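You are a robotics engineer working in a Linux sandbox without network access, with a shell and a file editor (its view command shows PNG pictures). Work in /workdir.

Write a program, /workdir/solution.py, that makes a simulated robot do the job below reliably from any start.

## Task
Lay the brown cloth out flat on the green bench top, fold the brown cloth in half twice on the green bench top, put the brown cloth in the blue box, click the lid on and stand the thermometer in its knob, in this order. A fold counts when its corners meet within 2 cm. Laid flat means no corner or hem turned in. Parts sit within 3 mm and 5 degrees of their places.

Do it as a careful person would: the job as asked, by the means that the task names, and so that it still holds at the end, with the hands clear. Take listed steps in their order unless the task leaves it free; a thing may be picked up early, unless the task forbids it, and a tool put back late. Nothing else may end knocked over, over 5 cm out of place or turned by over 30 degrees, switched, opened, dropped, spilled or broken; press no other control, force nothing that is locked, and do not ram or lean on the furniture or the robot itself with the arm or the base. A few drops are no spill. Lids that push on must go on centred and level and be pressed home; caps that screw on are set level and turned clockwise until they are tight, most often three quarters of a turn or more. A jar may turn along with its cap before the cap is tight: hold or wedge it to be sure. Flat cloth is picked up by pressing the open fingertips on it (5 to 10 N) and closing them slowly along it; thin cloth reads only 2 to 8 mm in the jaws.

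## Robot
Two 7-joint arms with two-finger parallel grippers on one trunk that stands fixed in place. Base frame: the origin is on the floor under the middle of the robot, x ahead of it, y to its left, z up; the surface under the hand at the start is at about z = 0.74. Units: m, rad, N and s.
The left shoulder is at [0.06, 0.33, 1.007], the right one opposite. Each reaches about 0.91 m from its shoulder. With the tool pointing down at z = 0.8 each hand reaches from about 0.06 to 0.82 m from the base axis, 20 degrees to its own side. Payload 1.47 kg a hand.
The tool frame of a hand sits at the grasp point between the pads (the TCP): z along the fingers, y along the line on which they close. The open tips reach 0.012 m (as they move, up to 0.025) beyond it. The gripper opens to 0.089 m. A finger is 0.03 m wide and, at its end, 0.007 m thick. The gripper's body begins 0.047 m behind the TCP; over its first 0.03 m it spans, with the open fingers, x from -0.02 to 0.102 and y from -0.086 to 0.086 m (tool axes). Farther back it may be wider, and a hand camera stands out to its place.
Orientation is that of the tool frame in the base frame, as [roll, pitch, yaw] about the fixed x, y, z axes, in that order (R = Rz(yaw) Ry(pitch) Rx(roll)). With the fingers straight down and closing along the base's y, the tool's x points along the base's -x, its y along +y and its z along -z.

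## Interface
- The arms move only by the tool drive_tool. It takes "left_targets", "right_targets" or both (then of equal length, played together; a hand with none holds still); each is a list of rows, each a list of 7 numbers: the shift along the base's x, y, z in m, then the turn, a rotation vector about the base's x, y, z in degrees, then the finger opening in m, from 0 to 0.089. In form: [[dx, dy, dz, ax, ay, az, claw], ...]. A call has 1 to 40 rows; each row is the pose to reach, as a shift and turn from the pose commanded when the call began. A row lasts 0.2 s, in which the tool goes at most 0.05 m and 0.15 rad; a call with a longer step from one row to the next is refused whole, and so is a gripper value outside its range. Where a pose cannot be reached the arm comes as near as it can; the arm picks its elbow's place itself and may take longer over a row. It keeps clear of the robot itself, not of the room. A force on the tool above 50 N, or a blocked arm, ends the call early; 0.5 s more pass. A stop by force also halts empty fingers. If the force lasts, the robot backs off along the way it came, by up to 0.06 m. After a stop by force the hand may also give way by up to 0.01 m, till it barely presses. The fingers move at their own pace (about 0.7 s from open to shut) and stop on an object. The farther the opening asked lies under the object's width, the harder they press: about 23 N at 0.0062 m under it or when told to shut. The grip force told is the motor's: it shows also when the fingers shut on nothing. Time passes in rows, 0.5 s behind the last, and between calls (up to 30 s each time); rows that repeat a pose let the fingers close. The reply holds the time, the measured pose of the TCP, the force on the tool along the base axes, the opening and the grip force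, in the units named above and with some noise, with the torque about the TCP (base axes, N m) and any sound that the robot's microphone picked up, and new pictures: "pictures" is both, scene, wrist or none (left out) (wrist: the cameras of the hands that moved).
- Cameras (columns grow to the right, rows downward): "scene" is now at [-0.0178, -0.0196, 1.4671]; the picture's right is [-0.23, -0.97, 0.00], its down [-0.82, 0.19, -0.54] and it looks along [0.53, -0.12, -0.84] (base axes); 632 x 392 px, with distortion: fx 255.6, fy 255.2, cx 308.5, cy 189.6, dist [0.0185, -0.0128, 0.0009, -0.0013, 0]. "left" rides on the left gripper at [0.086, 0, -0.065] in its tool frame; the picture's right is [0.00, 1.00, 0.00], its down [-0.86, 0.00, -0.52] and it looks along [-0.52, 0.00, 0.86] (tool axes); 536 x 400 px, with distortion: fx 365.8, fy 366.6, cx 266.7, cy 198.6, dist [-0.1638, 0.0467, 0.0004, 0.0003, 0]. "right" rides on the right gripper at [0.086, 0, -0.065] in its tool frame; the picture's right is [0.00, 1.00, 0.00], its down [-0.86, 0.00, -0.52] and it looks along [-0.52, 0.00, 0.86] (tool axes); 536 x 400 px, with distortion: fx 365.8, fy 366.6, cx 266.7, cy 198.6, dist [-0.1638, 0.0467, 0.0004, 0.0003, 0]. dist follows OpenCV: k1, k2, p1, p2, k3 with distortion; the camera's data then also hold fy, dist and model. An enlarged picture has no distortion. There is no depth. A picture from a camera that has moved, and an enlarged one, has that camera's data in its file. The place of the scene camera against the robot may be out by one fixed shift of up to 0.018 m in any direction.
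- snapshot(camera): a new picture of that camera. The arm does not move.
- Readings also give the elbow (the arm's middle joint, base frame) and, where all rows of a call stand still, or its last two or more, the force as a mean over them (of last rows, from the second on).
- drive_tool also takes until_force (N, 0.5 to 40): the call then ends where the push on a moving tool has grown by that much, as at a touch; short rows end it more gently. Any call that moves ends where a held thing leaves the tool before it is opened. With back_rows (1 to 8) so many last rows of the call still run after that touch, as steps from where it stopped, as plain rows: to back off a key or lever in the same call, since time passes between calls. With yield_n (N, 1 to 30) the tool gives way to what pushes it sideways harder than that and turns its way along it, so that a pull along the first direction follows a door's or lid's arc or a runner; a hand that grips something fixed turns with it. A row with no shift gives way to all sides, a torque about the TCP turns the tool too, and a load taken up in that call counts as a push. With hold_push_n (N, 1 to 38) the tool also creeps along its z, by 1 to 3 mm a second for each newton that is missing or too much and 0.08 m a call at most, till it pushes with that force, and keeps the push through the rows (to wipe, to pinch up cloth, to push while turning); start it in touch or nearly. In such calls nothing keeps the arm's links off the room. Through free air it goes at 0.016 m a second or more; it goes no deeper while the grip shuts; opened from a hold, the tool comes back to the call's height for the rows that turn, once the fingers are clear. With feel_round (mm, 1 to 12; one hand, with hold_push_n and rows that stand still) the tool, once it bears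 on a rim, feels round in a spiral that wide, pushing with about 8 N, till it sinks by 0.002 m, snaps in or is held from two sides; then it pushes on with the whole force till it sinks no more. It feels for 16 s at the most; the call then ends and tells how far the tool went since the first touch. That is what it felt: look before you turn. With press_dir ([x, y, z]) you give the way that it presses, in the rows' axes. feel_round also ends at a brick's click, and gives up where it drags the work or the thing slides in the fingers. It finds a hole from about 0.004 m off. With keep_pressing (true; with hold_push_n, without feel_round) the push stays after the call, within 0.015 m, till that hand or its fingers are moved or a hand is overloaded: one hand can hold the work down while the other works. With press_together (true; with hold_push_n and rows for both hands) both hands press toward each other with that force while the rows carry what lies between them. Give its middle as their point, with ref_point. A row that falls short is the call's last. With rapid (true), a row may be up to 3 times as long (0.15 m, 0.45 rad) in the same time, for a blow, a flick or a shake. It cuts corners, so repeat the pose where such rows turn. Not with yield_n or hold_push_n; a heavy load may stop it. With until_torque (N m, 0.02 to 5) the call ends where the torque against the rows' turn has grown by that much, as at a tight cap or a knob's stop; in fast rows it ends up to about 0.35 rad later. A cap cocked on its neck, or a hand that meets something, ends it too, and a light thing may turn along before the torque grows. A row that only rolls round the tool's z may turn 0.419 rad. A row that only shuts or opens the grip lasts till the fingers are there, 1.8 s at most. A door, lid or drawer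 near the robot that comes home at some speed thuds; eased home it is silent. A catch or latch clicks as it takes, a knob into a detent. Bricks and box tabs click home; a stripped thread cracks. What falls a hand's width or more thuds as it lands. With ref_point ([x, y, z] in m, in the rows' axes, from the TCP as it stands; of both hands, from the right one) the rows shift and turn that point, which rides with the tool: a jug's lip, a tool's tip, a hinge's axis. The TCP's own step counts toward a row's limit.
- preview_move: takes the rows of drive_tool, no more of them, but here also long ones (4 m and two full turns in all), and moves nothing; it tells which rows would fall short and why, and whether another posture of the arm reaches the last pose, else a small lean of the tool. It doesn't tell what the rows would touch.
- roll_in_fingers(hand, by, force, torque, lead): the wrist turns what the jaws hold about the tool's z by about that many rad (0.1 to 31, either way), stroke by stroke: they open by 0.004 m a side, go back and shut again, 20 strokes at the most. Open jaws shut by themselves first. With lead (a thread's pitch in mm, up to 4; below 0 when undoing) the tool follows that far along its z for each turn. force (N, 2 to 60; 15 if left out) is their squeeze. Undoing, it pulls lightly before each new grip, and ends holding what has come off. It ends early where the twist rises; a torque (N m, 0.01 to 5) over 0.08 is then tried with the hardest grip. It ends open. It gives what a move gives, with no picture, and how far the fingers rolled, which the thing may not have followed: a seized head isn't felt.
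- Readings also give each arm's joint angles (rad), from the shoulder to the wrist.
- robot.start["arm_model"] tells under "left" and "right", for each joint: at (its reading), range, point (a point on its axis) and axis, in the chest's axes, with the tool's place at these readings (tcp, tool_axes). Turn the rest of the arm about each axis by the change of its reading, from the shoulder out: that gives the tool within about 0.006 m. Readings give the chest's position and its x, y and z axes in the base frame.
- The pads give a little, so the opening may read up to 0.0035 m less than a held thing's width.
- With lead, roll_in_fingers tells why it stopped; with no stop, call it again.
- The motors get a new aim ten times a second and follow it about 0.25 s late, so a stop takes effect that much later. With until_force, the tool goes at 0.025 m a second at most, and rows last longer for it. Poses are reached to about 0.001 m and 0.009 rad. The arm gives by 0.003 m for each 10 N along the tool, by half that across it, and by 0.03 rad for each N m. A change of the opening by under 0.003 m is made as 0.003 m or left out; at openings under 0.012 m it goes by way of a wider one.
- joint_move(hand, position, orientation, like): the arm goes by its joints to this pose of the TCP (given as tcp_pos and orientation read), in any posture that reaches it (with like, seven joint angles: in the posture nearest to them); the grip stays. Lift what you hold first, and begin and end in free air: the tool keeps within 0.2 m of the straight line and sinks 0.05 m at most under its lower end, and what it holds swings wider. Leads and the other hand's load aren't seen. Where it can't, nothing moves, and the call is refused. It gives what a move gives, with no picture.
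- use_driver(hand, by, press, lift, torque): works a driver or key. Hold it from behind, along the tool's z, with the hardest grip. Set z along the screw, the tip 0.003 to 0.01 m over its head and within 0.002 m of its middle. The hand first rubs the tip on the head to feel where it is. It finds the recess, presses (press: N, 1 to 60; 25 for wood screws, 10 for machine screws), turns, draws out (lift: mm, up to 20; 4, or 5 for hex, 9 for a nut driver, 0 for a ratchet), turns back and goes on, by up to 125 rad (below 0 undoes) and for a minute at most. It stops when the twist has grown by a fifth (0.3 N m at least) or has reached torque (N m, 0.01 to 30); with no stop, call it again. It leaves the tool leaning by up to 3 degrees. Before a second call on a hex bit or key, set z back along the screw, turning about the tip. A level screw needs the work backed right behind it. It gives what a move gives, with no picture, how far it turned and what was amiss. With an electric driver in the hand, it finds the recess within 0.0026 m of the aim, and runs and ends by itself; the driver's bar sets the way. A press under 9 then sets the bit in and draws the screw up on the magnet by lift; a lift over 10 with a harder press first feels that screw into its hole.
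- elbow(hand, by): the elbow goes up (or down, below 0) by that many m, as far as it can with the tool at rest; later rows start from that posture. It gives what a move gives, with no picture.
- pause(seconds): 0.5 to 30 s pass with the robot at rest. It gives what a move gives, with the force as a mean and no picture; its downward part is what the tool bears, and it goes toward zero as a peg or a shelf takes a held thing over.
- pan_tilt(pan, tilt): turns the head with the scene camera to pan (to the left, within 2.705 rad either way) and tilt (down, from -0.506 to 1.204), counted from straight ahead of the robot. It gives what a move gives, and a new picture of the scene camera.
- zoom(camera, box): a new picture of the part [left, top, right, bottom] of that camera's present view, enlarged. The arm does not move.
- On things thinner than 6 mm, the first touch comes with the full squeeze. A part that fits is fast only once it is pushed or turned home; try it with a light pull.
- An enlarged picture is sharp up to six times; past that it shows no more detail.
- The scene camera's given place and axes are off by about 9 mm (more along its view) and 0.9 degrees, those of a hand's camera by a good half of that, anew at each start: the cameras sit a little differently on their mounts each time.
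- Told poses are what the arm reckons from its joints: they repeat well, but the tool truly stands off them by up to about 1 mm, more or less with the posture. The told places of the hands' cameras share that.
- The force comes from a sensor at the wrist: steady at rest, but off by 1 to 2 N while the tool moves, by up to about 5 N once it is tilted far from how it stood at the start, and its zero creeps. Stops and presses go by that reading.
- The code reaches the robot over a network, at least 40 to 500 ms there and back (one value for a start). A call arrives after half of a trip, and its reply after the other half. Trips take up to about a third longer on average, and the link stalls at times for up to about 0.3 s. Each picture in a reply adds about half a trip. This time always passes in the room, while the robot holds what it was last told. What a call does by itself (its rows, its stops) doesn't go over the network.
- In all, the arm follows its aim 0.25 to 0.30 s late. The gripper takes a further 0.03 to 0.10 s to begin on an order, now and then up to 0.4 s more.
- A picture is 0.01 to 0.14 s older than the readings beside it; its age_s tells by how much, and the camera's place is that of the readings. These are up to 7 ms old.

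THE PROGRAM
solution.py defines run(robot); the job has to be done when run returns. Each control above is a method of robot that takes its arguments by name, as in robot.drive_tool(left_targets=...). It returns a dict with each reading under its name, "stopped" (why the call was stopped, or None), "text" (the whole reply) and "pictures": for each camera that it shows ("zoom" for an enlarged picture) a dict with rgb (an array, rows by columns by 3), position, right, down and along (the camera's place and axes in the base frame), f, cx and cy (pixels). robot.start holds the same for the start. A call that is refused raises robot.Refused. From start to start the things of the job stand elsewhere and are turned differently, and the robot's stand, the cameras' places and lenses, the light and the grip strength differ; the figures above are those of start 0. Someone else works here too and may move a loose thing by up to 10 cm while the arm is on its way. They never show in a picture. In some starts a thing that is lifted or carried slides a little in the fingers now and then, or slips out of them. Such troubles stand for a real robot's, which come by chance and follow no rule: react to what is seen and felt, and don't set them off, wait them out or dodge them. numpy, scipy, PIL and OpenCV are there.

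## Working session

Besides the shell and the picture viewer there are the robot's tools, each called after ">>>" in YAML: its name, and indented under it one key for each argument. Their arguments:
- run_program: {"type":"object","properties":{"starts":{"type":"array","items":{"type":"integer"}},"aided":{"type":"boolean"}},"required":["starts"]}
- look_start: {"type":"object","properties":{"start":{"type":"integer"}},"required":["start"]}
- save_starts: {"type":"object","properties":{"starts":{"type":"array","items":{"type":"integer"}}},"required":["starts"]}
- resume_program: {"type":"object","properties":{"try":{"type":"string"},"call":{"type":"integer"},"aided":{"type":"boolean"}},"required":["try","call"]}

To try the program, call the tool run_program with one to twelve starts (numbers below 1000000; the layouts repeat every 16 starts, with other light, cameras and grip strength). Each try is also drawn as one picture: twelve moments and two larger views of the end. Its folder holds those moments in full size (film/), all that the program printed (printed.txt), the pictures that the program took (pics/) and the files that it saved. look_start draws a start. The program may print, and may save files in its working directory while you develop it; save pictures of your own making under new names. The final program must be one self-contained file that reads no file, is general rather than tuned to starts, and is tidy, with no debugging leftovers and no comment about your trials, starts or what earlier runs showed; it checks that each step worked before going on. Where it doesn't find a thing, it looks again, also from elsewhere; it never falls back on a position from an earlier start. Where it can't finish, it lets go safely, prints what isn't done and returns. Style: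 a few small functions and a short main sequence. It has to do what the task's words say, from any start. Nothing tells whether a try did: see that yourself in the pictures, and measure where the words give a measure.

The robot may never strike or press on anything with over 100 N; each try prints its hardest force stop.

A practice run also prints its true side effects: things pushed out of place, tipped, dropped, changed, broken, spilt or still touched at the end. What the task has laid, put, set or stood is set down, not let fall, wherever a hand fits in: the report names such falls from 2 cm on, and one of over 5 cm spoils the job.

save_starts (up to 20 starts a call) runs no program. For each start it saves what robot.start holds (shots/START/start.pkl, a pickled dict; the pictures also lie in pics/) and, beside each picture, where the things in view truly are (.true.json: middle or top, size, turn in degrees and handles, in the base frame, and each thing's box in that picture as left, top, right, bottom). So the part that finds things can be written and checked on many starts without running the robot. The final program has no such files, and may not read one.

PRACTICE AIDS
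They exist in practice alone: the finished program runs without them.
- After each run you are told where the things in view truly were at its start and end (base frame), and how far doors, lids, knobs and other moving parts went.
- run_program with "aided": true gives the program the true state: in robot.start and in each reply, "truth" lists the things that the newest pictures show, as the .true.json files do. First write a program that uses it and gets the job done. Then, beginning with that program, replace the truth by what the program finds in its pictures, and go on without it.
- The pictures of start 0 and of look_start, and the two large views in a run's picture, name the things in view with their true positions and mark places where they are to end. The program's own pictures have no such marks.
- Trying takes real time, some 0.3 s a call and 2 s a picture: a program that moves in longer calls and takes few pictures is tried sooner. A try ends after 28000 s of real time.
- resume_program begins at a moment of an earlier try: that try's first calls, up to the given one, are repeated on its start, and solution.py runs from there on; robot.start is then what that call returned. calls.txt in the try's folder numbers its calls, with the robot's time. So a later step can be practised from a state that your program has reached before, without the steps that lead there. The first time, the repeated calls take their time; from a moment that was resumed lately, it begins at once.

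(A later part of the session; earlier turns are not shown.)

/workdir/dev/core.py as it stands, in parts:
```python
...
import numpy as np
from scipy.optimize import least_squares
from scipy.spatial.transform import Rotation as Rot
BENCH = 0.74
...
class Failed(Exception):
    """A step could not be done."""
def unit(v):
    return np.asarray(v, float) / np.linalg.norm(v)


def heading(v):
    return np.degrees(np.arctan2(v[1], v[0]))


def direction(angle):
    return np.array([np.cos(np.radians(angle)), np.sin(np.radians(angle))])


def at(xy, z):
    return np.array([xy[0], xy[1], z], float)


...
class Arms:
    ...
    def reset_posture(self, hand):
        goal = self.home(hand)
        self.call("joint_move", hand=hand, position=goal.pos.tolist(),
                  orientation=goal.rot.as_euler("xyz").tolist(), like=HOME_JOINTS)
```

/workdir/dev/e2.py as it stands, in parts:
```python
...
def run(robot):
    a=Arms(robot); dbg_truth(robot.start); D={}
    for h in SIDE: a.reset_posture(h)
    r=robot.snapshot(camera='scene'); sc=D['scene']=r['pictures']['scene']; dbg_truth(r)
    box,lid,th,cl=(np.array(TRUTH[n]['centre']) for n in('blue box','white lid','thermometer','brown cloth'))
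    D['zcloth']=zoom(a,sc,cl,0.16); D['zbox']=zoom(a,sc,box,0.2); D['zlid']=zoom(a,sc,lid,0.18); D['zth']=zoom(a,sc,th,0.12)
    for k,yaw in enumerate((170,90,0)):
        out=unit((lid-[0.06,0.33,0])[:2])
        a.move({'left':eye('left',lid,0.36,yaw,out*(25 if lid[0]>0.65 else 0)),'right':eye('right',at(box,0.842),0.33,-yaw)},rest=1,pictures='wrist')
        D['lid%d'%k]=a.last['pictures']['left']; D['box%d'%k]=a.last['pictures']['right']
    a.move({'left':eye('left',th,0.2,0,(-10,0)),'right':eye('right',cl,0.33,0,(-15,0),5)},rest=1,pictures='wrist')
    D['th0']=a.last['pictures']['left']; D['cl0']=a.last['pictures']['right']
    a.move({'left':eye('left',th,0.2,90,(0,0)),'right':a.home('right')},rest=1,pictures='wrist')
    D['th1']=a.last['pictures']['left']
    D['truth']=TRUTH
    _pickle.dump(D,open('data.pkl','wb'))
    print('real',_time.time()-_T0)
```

View /workdir/pics/a.png

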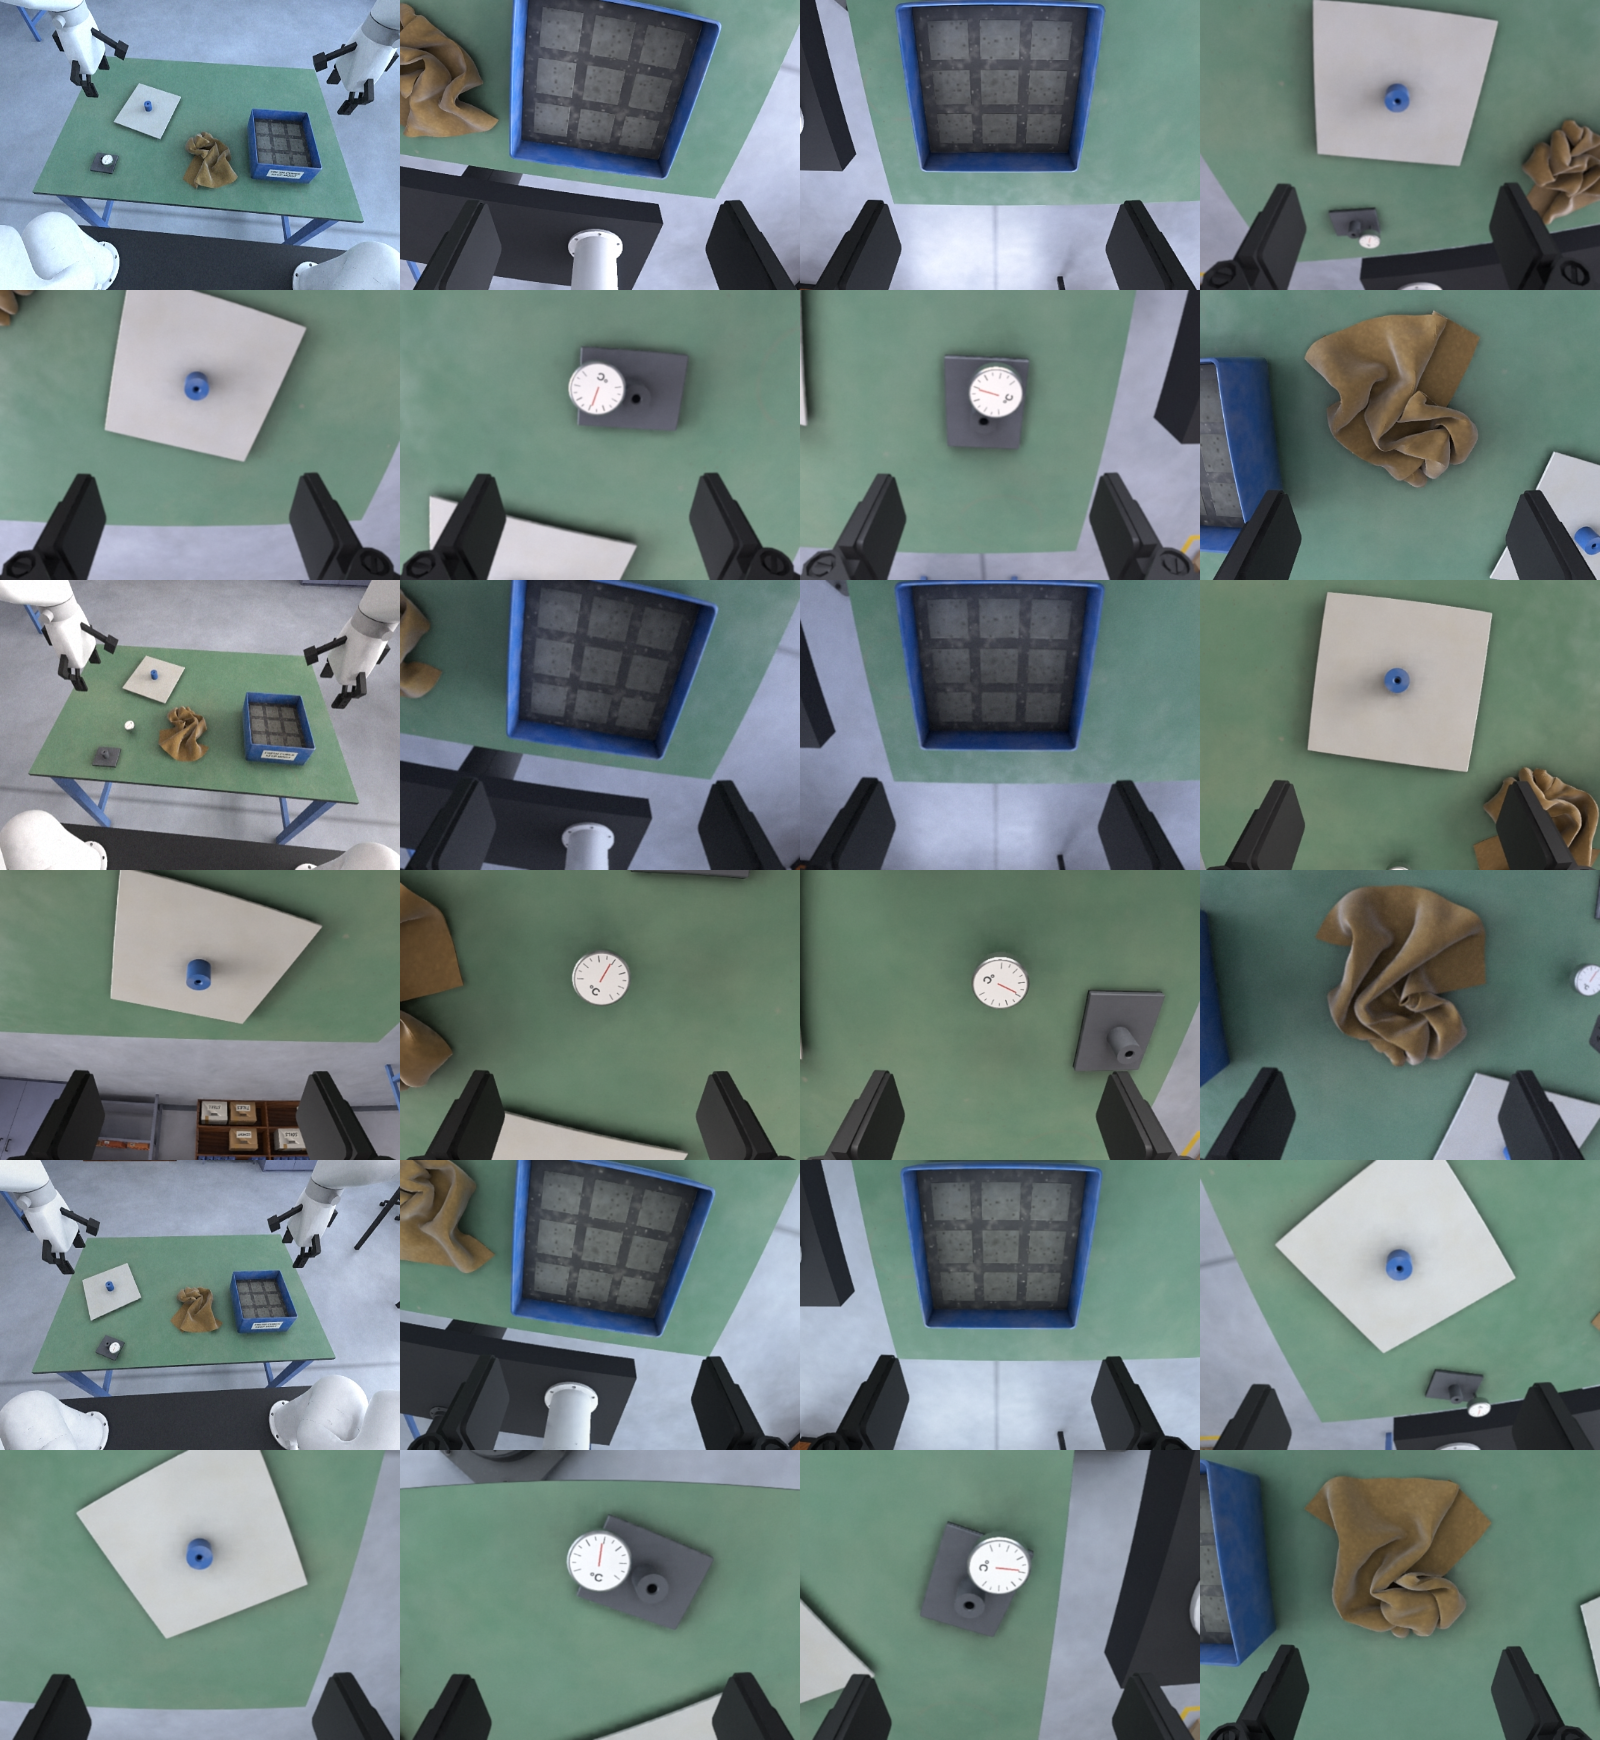

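```bash
cd /workdir; cat > dev/vision.py <<'EOF'

# ------------------------------------------------------------------ pictures

class View:
    """A picture with its camera; `mount` (shift, then turn, in camera axes) corrects the camera's told place."""

    def __init__(self, picture, camera, mount=np.zeros(6)):
        self.camera, self.rgb = camera, np.asarray(picture["rgb"])
        self.told = np.array(picture["position"], float), Rot.from_matrix(
            np.column_stack([picture[k] for k in ("right", "down", "along")])).as_matrix()
        f = picture["f"]
        self.lens = np.array([[f, 0, picture["cx"]], [0, picture.get("fy", f), picture["cy"]], [0, 0, 1.0]])
        self.dist = np.array(picture.get("dist", np.zeros(5)), float)
        self.correct(mount)
        smooth = cv2.GaussianBlur(self.rgb.astype(np.float32), (0, 0), 0.9) + 4
        red, blue = np.log(smooth[..., 0] / smooth[..., 1]), np.log(smooth[..., 2] / smooth[..., 1])
        greenish = (red < -0.1) & (blue < 0.02) & (red + blue < -0.25) & (smooth[..., 1] > 40)
        bench = np.median(smooth[greenish], axis=0) if greenish.mean() > 0.01 else np.array([105, 137, 118.0])
        self.red, self.blue = red - np.log(bench[0] / bench[1]), blue - np.log(bench[2] / bench[1])
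        self.bright = smooth[..., 1] / bench[1]

    def correct(self, mount):
        pos, axes = self.told
        self.pos, self.axes = pos + axes @ mount[:3], axes @ Rot.from_rotvec(mount[3:]).as_matrix()

    def mask(self, colour):
        red, blue, bright = self.red, self.blue, self.bright
        return {"green": (abs(red) < 0.12) & (abs(blue) < 0.16) & (bright > 0.3),
                "blue": (blue > 0.3) & (blue - red > 0.3),
                "brown": (red > 0.22) & (red - blue > 0.3) & (bright > 0.1),
                "white": (red > 0.12) & (abs(red - blue - 0.1) < 0.22) & (bright > 1.0)}[colour]

    def flat(self, pixels):
        """Pixels as points of the undistorted picture plane at distance 1."""
        pixels = np.asarray(pixels, float).reshape(-1, 1, 2)
        return cv2.undistortPointsIter(pixels, self.lens, self.dist, None, None, (3, 20, 1e-8)).reshape(-1, 2)

    def project(self, points):
        local = (np.atleast_2d(points) - self.pos) @ self.axes
        return local[:, :2] / local[:, 2:]

    def pixels(self, points):
        rays = np.column_stack([self.project(points), np.ones(len(np.atleast_2d(points)))])
        return cv2.projectPoints(rays, np.zeros(3), np.zeros(3), self.lens, self.dist)[0].reshape(-1, 2)

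    def on_plane(self, pixels, z):
        """Where the rays through these pixels meet the level plane at height z, as x and y."""
        flat = self.flat(pixels)
        rays = np.column_stack([flat, np.ones(len(flat))]) @ self.axes.T
        return (self.pos + rays * ((z - self.pos[2]) / np.minimum(rays[:, 2:], -1e-3)))[:, :2]

    def region(self, points):
        """The mask of the pixels that the hull of these points covers."""
        mask = np.zeros(self.rgb.shape[:2], np.uint8)
        cv2.fillConvexPoly(mask, cv2.convexHull(np.clip(self.pixels(points), -5e3, 5e3).astype(np.int32)), 1)
        return mask > 0


def grown(mask, by):
    kernel = cv2.getStructuringElement(cv2.MORPH_ELLIPSE, (2 * abs(by) + 1,) * 2)
    return (cv2.dilate if by > 0 else cv2.erode)(mask.astype(np.uint8), kernel) > 0


def blobs(mask, least=20):
    """The outer contours of a mask, the largest first."""
    found = cv2.findContours(mask.astype(np.uint8), cv2.RETR_EXTERNAL, cv2.CHAIN_APPROX_NONE)[0]
    return [c[:, 0] for c in sorted(found, key=cv2.contourArea, reverse=True) if cv2.contourArea(c) >= least]


def sharpen(view, contour, weights):
    """Moves contour points along their normals to where the weighted colour falls off outward."""
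    tangent = (np.roll(contour, -4, 0) - np.roll(contour, 4, 0)).astype(float)
    outward = tangent[:, ::-1] * [1, -1] / np.maximum(np.linalg.norm(tangent, axis=1, keepdims=True), 1e-6)
    outward *= np.sign(cv2.contourArea(contour, oriented=True))
    steps = np.arange(-3, 3.6, 0.5)
    where = (contour[:, None] + outward[:, None] * steps[:, None]).astype(np.float32)
    channel = cv2.GaussianBlur(view.rgb.astype(np.float32) @ np.float32(weights), (0, 0), 0.7)
    fall = np.maximum(-np.diff(cv2.remap(channel, where[..., 0], where[..., 1], cv2.INTER_LINEAR)), 0) ** 3 + 1e-6
    return contour + outward * (fall @ (steps[1:] - 0.25) / fall.sum(1))[:, None]


def edge_points(view, colour, weights, around):
    """Sub-pixel points where the largest blob of this colour, within the given points' hull, meets the bench."""
    found = blobs(grown(grown(view.mask(colour) & view.region(around), 2), -2), 100)
    if not found:
        raise Failed("nothing %s where it was expected" % colour)
    contour, (rows, columns) = found[0], view.rgb.shape[:2]
    keep = grown(grown(view.mask("green"), -2), 7)[contour[:, 1], contour[:, 0]]
    keep &= (contour.min(1) > 4) & (contour[:, 0] < columns - 5) & (contour[:, 1] < rows - 5)
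    return view.flat(sharpen(view, contour, weights)[keep][::3])


def square(place, side, *heights):
    """The corners of a square at place (x, y, yaw in degrees), at each of these heights."""
    corners = [place[:2] + side / np.sqrt(2) * direction(place[2] + 45 + 90 * k) for k in range(4)]
    return np.array([at(c, z) for z in heights for c in corners])


def outside(view, points, solid):
    """How far, in pixels, picture-plane points lie outside the silhouette of a convex solid."""
    shown = view.project(solid)
    hull = shown[cv2.convexHull(shown.astype(np.float32), returnPoints=False)[:, 0]]
    normals = (np.roll(hull, -1, 0) - hull)[:, ::-1] * [1, -1]
    normals /= np.maximum(np.linalg.norm(normals, axis=1, keepdims=True), 1e-12)
    return (points @ normals.T - (hull * normals).sum(1)).max(1) * view.lens[0, 0]

EOF
cat > dev/t_cal.py <<'EOF'
import pickle,sys
exec(open('dev/core.py').read()); exec(open('dev/vision.py').read())
np.set_printoptions(precision=2,suppress=True,linewidth=200)
D=pickle.load(open('dev/data16.pkl','rb'))
G=[]
for s,d in enumerate(D):
    t=d['truth']; L=np.r_[t['white lid']['centre'][:2],t['white lid']['yaw']]; Bx=np.r_[t['blue box']['centre'][:2],t['blue box']['yaw']]
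    obs=[]
    for k,c in (('lid0',0),('lid1',0),('lid2',0),('zlid',2)):
        v=View(d[k],c); obs.append((v,0,edge_points(v,'white',(1,0,0),square(L,0.30,0.75))))
    for k,c in (('box0',1),('box1',1),('box2',1),('zbox',2)):
        v=View(d[k],c); obs.append((v,1,edge_points(v,'blue',(0,-1,1),square(Bx,0.30,0.74,0.842))))
    def res(x,split=False):
        out=[]
        g=x[24:]
        for v,o,pts in obs:
            v.correct(x[6*v.camera:6*v.camera+6])
            solid=square(x[18:21],0.23+g[4],0.746+g[0],0.75+g[1]) if o==0 else np.r_[square(x[21:24],0.224+g[5],0.842),square(x[21:24],0.224+g[2],0.74+g[3])]
            out.append(outside(v,pts,solid))
        if split: return out
        pri=np.r_[x[:12]/np.tile([.004]*3+[.006]*3,2),x[12:18]/([.012]*3+[.012]*3),g/0.003]
        return np.r_[np.concatenate(out),pri]
    x=np.r_[np.zeros(18),L+[0.01,0.01,2],Bx+[0.01,-0.01,2],np.zeros(6)]
    xs=np.r_[np.full(18,0.005),[.005,.005,1]*2,[.003]*6]
    for fs in (8,0.5): x=least_squares(res,x,loss='soft_l1' if fs>1 else 'cauchy',f_scale=fs,x_scale=xs).x
    r=res(x,True)
    print(s,'lid',(x[18:21]-L)*[1e3,1e3,1],'box',(x[21:24]-Bx)*[1e3,1e3,1],'g',x[24:]*1e3,'res',np.array([np.median(abs(a)) for a in r]),'L',x[:6]*1e3)
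    G.append(x[24:])
print(np.mean(G,0)*1e3,np.std(G,0)*1e3)
EOF
time python3 dev/t_cal.py
```

```text
0 lid [0.76 0.59 0.26] box [ 0.2   0.81 -0.12] g [ 4.41  0.41 -4.41 -1.67  0.11 -4.4 ] res [0.06 0.11 0.09 0.08 0.1  0.12 0.19 0.15] L [ -0.76  -2.88  -3.53   5.22 -10.4   -0.6 ]
1 lid [-1.   -1.93  0.11] box [ 0.91 -1.68 -0.11] g [ 6.66  4.36 -2.44  0.79 -0.8  -1.5 ] res [0.09 0.08 0.05 0.05 0.07 0.2  0.13 0.13] L [ 0.2   1.43  0.85  4.85  3.5  14.13]
2 lid [ 0.16 -0.59  0.48] box [ 2.43 -1.48  0.03] g [ 6.02  3.9  -3.14  0.48 -1.03 -2.32] res [0.06 0.09 0.09 0.07 0.08 0.14 0.14 0.11] L [ 1.06  0.7  15.33  5.98  5.09 -2.73]
3 lid [0.9  0.52 0.16] box [-1.63 -0.67 -0.21] g [ 2.3  -0.24 -2.74  0.99  0.47 -2.13] res [0.08 0.1  0.1  0.06 0.14 0.09 0.09 0.15] L [ 1.8   0.13 -3.   -7.04  5.35  7.52]
4 lid [-0.76 -0.65 -0.15] box [ 0.63 -0.99 -0.51] g [11.29 11.18 -3.79 -3.29 -1.6  -1.54] res [0.08 0.08 0.06 0.06 0.1  0.11 0.11 0.16] L [-0.46 -1.26  6.61  5.07  2.26  7.68]
5 lid [-0.33 -0.39  0.32] box [ 0.56 -1.17  0.15] g [ 0.48  0.2  -4.82 -1.83 -0.33 -3.82] res [0.16 0.19 0.09 0.05 0.16 0.11 0.09 0.19] L [-1.66 -3.51  4.    1.39  6.87 -1.71]
6 lid [ 3.01 -1.05 -0.18] box [ 0.2   0.54 -0.23] g [ 4.12  0.12 -3.47  0.75  0.68 -3.05] res [0.11 0.09 0.14 0.06 0.12 0.13 0.1  0.19] L [-1.31 -1.1  -4.75  9.2   5.14 -3.46]
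7 lid [2.02 0.2  0.09] box [-1.78 -1.86 -0.14] g [ 0.21 -1.76 -3.77 -0.15  0.54 -1.39] res [0.11 0.09 0.07 0.06 0.13 0.23 0.24 0.13] L [-2.03 -7.73  2.08  2.93 -3.85  9.78]
8 lid [ 0.64  0.74 -0.09] box [-0.64 -0.3   0.01] g [ 0.49  0.8  -5.7  -2.81 -1.9  -2.47] res [0.06 0.11 0.07 0.06 0.12 0.15 0.18 0.12] L [-5.42  2.27 10.03  3.71  6.91  9.94]
9 lid [-2.35 -0.34  0.11] box [-0.93 -2.5   0.16] g [ 0.98  0.31 -3.22 -0.39 -1.07 -2.42] res [0.15 0.14 0.12 0.07 0.12 0.11 0.11 0.17] L [-0.02  2.96 -9.44 -5.86 10.33 -0.55]
10 lid [-1.62 -0.1  -0.35] box [-0.85 -0.67 -0.55] g [11.69  7.81 -1.86  0.19 -0.12 -0.34] res [0.09 0.11 0.11 0.07 0.1  0.1  0.08 0.1 ] L [-1.51  7.74  3.73 -4.01  6.23 -1.78]
11 lid [ 0.21 -0.71 -0.23] box [ 0.36 -0.66  0.05] g [ 2.02 -0.88 -3.69  0.58 -0.27 -2.12] res [0.08 0.12 0.09 0.08 0.2  0.15 0.13 0.22] L [-5.59 -0.21  0.65  5.93 -1.06  3.92]
12 lid [ 3.16 -0.23  0.2 ] box [-1.27 -0.54 -0.25] g [ 2.1  -0.66 -3.13  1.42  0.55 -1.91] res [0.11 0.12 0.15 0.08 0.11 0.11 0.1  0.1 ] L [-3.3   0.23  2.47  1.36  6.47  3.89]
13 lid [-0.5  -1.43  0.31] box [ 0.8   0.43 -0.04] g [ 7.56 -0.03 -4.5  -0.53 -2.38 -3.86] res [0.09 0.07 0.07 0.07 0.08 0.08 0.07 0.12] L [-0.03 -1.06 11.49 -2.44  5.42 18.93]
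14 lid [-0.8  -0.37  0.46] box [-1.65 -2.75  0.12] g [-0.18 -0.05 -5.01 -2.58  0.76 -3.45] res [0.12 0.09 0.09 0.07 0.14 0.17 0.16 0.15] L [-1.89  0.35  9.5   6.81 -3.54 -6.87]
15 lid [ 2.8  -0.89 -0.62] box [-0.92 -0.26 -0.22] g [ 1.34 -1.58 -4.88 -2.04  0.51 -3.74] res [0.06 0.12 0.07 0.08 0.11 0.11 0.11 0.2 ] L [-0.37 -1.11  1.39  0.37  3.43 -4.24]
[ 3.84  1.49 -3.79 -0.63 -0.37 -2.53] [3.7  3.47 1.01 1.47 0.96 1.07]
real	0m11.015s
user	0m20.098s
sys	0m0.280s
```

```bash
cd /workdir; cat > dev/t_cal2.py <<'EOF'
import pickle,sys
exec(open('dev/core.py').read()); exec(open('dev/vision.py').read())
np.set_printoptions(precision=2,suppress=True,linewidth=200)
D=pickle.load(open('dev/data16.pkl','rb'))
G=[]
for s,d in enumerate(D):
    t=d['truth']; L=np.r_[t['white lid']['centre'][:2],t['white lid']['yaw']]; Bx=np.r_[t['blue box']['centre'][:2],t['blue box']['yaw']]
    obs=[]
    for k,c in (('lid0',0),('lid1',0),('lid2',0),('zlid',2)):
        v=View(d[k],c); obs.append((v,0,edge_points(v,'white',(1,0,0),square(L,0.30,0.75))))
    for k,c in (('box0',1),('box1',1),('box2',1),('zbox',2)):
        v=View(d[k],c); obs.append((v,1,edge_points(v,'blue',(0,-1,1),square(Bx,0.30,0.74,0.842))))
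    def res(x,split=False):
        out=[]
        g=x[24:30]; I=x[30:].reshape(3,4)
        for v,o,pts in obs:
            v.correct(x[6*v.camera:6*v.camera+6])
            solid=square(x[18:21],0.23+g[4],0.746+g[0],0.75+g[1]) if o==0 else np.r_[square(x[21:24],0.222+g[5],0.842),square(x[21:24],0.221+g[2],0.74+g[3])]
            i=I[v.camera]
            out.append(outside(v,pts*(1+i[0]+i[3]*(pts**2).sum(1,keepdims=True))+i[1:3],solid))
        if split: return out
        pri=np.r_[x[:12]/np.tile([.004]*3+[.006]*3,2),x[12:18]/([.012]*3+[.012]*3),g/0.003,x[30:]/0.01]*0.3
        return np.r_[np.concatenate(out),pri]
    x=np.r_[np.zeros(18),L+[0.01,0.01,2],Bx+[0.01,-0.01,2],np.zeros(18)]
    xs=np.r_[np.full(18,0.005),[.005,.005,1]*2,[.003]*18]
    for fs in (8,0.5): x=least_squares(res,x,loss='soft_l1' if fs>1 else 'cauchy',f_scale=fs,x_scale=xs).x
    r=res(x,True)
    print(s,'lid',(x[18:21]-L)*[1e3,1e3,1],'box',(x[21:24]-Bx)*[1e3,1e3,1],'g',x[24:30]*1e3,'res %.2f'%np.mean([np.median(abs(a)) for a in r]),'I',np.round(x[30:38]*1e3).astype(int),[d[k]['age_s'] for k in('lid0','box0')])
    G.append(x[24:])
print(np.mean(G,0)*1e3,np.std(G,0)*1e3)
EOF
time python3 dev/t_cal2.py
```

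```text
0 lid [ 0.74  0.57 -0.05] box [ 0.23  0.82 -0.35] g [ 7.23  5.34 -1.07 -1.57 -1.44 -1.54] res 0.10 I [-6  2 -3  3 -7  3 -1  8] [0.027, 0.034]
1 lid [-2.26 -2.08  0.04] box [ 0.91 -1.68 -0.01] g [ 9.14  7.01 -2.3  -2.43  0.9  -0.82] res 0.10 I [ -2   0   0   6 -12   2 -13  16] [0.114, 0.116]
2 lid [ 0.4  -0.63  0.59] box [ 2.42 -1.45  0.31] g [ 7.32  0.7  -3.69 -2.33  0.67 -1.48] res 0.09 I [ -7   3  -4   2 -25   2 -12   9] [0.035, 0.032]
3 lid [-0.14  0.53  0.09] box [-1.64 -0.68 -0.14] g [ 4.3   1.96 -1.84 -2.22  1.55 -1.38] res 0.10 I [ -3   2  -1   4  -7  -4 -14  10] [0.04, 0.028]
4 lid [-0.75 -0.65 -0.06] box [ 0.62 -0.97 -0.28] g [ 9.68  9.15 -1.15 -2.59 -0.35 -0.27] res 0.08 I [-16   1  -9  -2  -5   2  -4  22] [0.027, 0.049]
5 lid [-0.34 -0.4   0.31] box [ 0.58 -1.14  0.38] g [ 0.83 -4.65 -3.71 -1.89  1.96 -3.3 ] res 0.12 I [-4  2 -2 -3 -7  2 -3 13] [0.032, 0.023]
6 lid [ 2.48 -0.98 -0.24] box [ 0.26  0.6  -0.14] g [ 5.31  1.31 -1.86 -1.62  1.1  -2.47] res 0.12 I [ 3  1 -2  0 -8  1  5 11] [0.088, 0.077]
7 lid [2.89 0.23 0.14] box [-1.77 -1.8   0.15] g [-1.57 -3.75 -3.36 -2.15  3.06 -1.51] res 0.12 I [ -2   1   3   2 -11   3   4   5] [0.041, 0.02]
8 lid [ 0.68  0.75 -0.29] box [-0.63 -0.26 -0.03] g [ 4.17  4.11 -2.62 -3.38 -0.13 -0.29] res 0.09 I [ -9   2  -5   3 -11   0   8   0] [0.026, 0.04]
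9 lid [-2.28 -0.44  0.11] box [-0.91 -2.48  0.36] g [-0.15  1.35 -1.96 -2.3  -1.34 -0.92] res 0.10 I [-420  -12 -433   -1  -14    2   -8   11] [0.037, 0.024]
10 lid [-1.03 -0.19 -0.37] box [-0.86 -0.63 -0.35] g [10.36  6.42 -1.81 -3.01  1.78 -0.28] res 0.09 I [  1  -3  -1   0 -12   0  -7  11] [0.049, 0.026]
11 lid [ 0.62 -0.67 -0.25] box [ 0.36 -0.68  0.32] g [ 1.83 -1.84 -2.74 -0.72  2.55 -2.62] res 0.11 I [ 5  1  4 -4 -1 -8 -6  7] [0.076, 0.073]
12 lid [ 4.66 -0.48  0.34] box [-1.24 -0.51 -0.06] g [-0.17 -5.05 -3.54 -0.87  1.38 -1.65] res 0.11 I [ -2   4  -5   3 -18   1  -9  10] [0.03, 0.019]
13 lid [-0.51 -1.44  0.44] box [0.82 0.45 0.13] g [ 5.58 -1.42 -3.87 -2.19 -0.63 -2.75] res 0.08 I [-17   2 -10   1 -14   3  -8   8] [0.034, 0.042]
14 lid [-0.8  -0.37  0.6 ] box [-1.63 -2.75  0.38] g [ 1.28 -6.31 -2.15 -2.09  1.12 -2.04] res 0.11 I [-9  3 -5 -2  1 -2 -5 16] [0.041, 0.052]
15 lid [ 3.67 -1.03 -0.56] box [-0.9  -0.24 -0.  ] g [ 0.52 -4.64 -2.71 -1.61  1.62 -2.6 ] res 0.09 I [ 0  1  0  2 -5  3  2 10] [0.034, 0.029]
[  4.1    0.61  -2.52  -2.06   0.86  -1.62 -30.47   0.66 -29.51   0.83  -9.65   0.65  -4.41  10.44  -8.51   9.76  -7.65  -0.03] [  3.75   4.67   0.88   0.67   1.28   0.92 100.69   3.5  104.36   2.65   6.15   2.96   6.36   4.82   9.17   6.22   4.24   3.85]
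real	0m20.213s
user	0m38.187s
sys	0m0.226s
```

```bash
cd /workdir; cat > dev/outline.py <<'EOF'

# ------------------------------------------------------------------ the cloth's outline

SPACING = 0.002


def cloth_outline(view):
    """The cloth's outline on the bench, counter-clockwise, a point every SPACING; None if it isn't in view."""
    found = blobs(grown(grown(view.mask("brown"), 2), -2), 300)
    if not found:
        return None
    line = view.on_plane(sharpen(view, found[0], (1, -1, 0)), BENCH + 0.002)
    line = gaussian_filter1d(line, 1.5, axis=0, mode="wrap")
    if cv2.contourArea(np.float32(line), oriented=True) < 0:
        line = line[::-1]
    line = np.vstack([line, line[:1]])
    run = np.r_[0, np.cumsum(np.linalg.norm(np.diff(line, axis=0), axis=1))]
    return np.column_stack([np.interp(np.arange(0, run[-1], SPACING), run, c) for c in line.T])


def bend(line, span):
    """The left turn, in degrees, between the chords to `span` points behind and ahead."""
    behind, ahead = line - np.roll(line, span, 0), np.roll(line, -span, 0) - line
    return (heading(ahead.T) - heading(behind.T) + 180) % 360 - 180


def tips(view, line):
    """The outline's outward tips, each with its two edges' directions and how much it looks like a free corner."""
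    shade = np.log(cv2.GaussianBlur(view.rgb[..., 0].astype(np.float32), (0, 0), 1.5) + 4)
    creases = np.hypot(*np.gradient(shade))
    inner = grown(view.mask("brown"), -5)
    turning = bend(line, 8)
    found = []
    for i in np.flatnonzero((turning > 30) & (turning == maximum_filter1d(turning, 17, mode="wrap"))):
        point = lambda k: line[(i + k) % len(line)]
        ahead, behind = unit(point(14) - point(3)), unit(point(-14) - point(-3))
        angle = np.degrees(np.arccos(ahead @ behind))
        crooked = sum(np.degrees(np.arccos(np.clip(unit(point(24 * s) - point(13 * s)) @ e, -1, 1)))
                      for s, e in ((1, ahead), (-1, behind)))
        patch = inner & view.region([at(point(0) + 0.045 * direction(a), BENCH) for a in range(0, 360, 45)])
        rough = np.percentile(creases[patch], 90) if patch.any() else 1.0
        doubt = abs(angle - 90) / 45 + min(crooked, 60) / 120 + min(rough / 0.05, 1.0)
        found.append(SimpleNamespace(index=i, pos=point(0), ahead=ahead, behind=behind, angle=angle,
                                     doubt=doubt, rough=rough, crooked=crooked))
    return found

EOF
sed -i 's/^from scipy.optimize import least_squares/from types import SimpleNamespace\nfrom scipy.ndimage import gaussian_filter1d, maximum_filter1d\nfrom scipy.optimize import least_squares/' dev/core.py
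cat > dev/t_tips.py <<'EOF'
import pickle,sys
for f in ('core','vision','outline'): exec(open(f'dev/{f}.py').read())
D=pickle.load(open('dev/data16.pkl','rb'))
T=[]
for s,d in enumerate(D):
    v=View(d['zcloth'],'scene'); line=cloth_outline(v); im=v.rgb.copy()
    cv2.polylines(im,[v.pixels([at(p,0.742) for p in line]).astype(np.int32)],True,(255,255,255),1)
    for t in tips(v,line):
        u=tuple(v.pixels(at(t.pos,0.742))[0].astype(int)); cv2.circle(im,u,3,(255,0,0),-1)
        cv2.putText(im,'%.1f'%t.doubt,(u[0]-10,u[1]-6),0,0.45,(255,255,0) if t.doubt<1.5 else (0,0,0),1)
    im=cv2.resize(im[20:390,116:516],(400,370)); cv2.putText(im,str(s),(5,20),0,0.7,(255,255,0),2); T.append(im)
M=np.vstack([np.hstack(T[i*4:i*4+4]) for i in range(4)])
cv2.imwrite('pics/a.png',M[...,::-1])
EOF
python3 dev/t_tips.py
```

```text
(no output)
```

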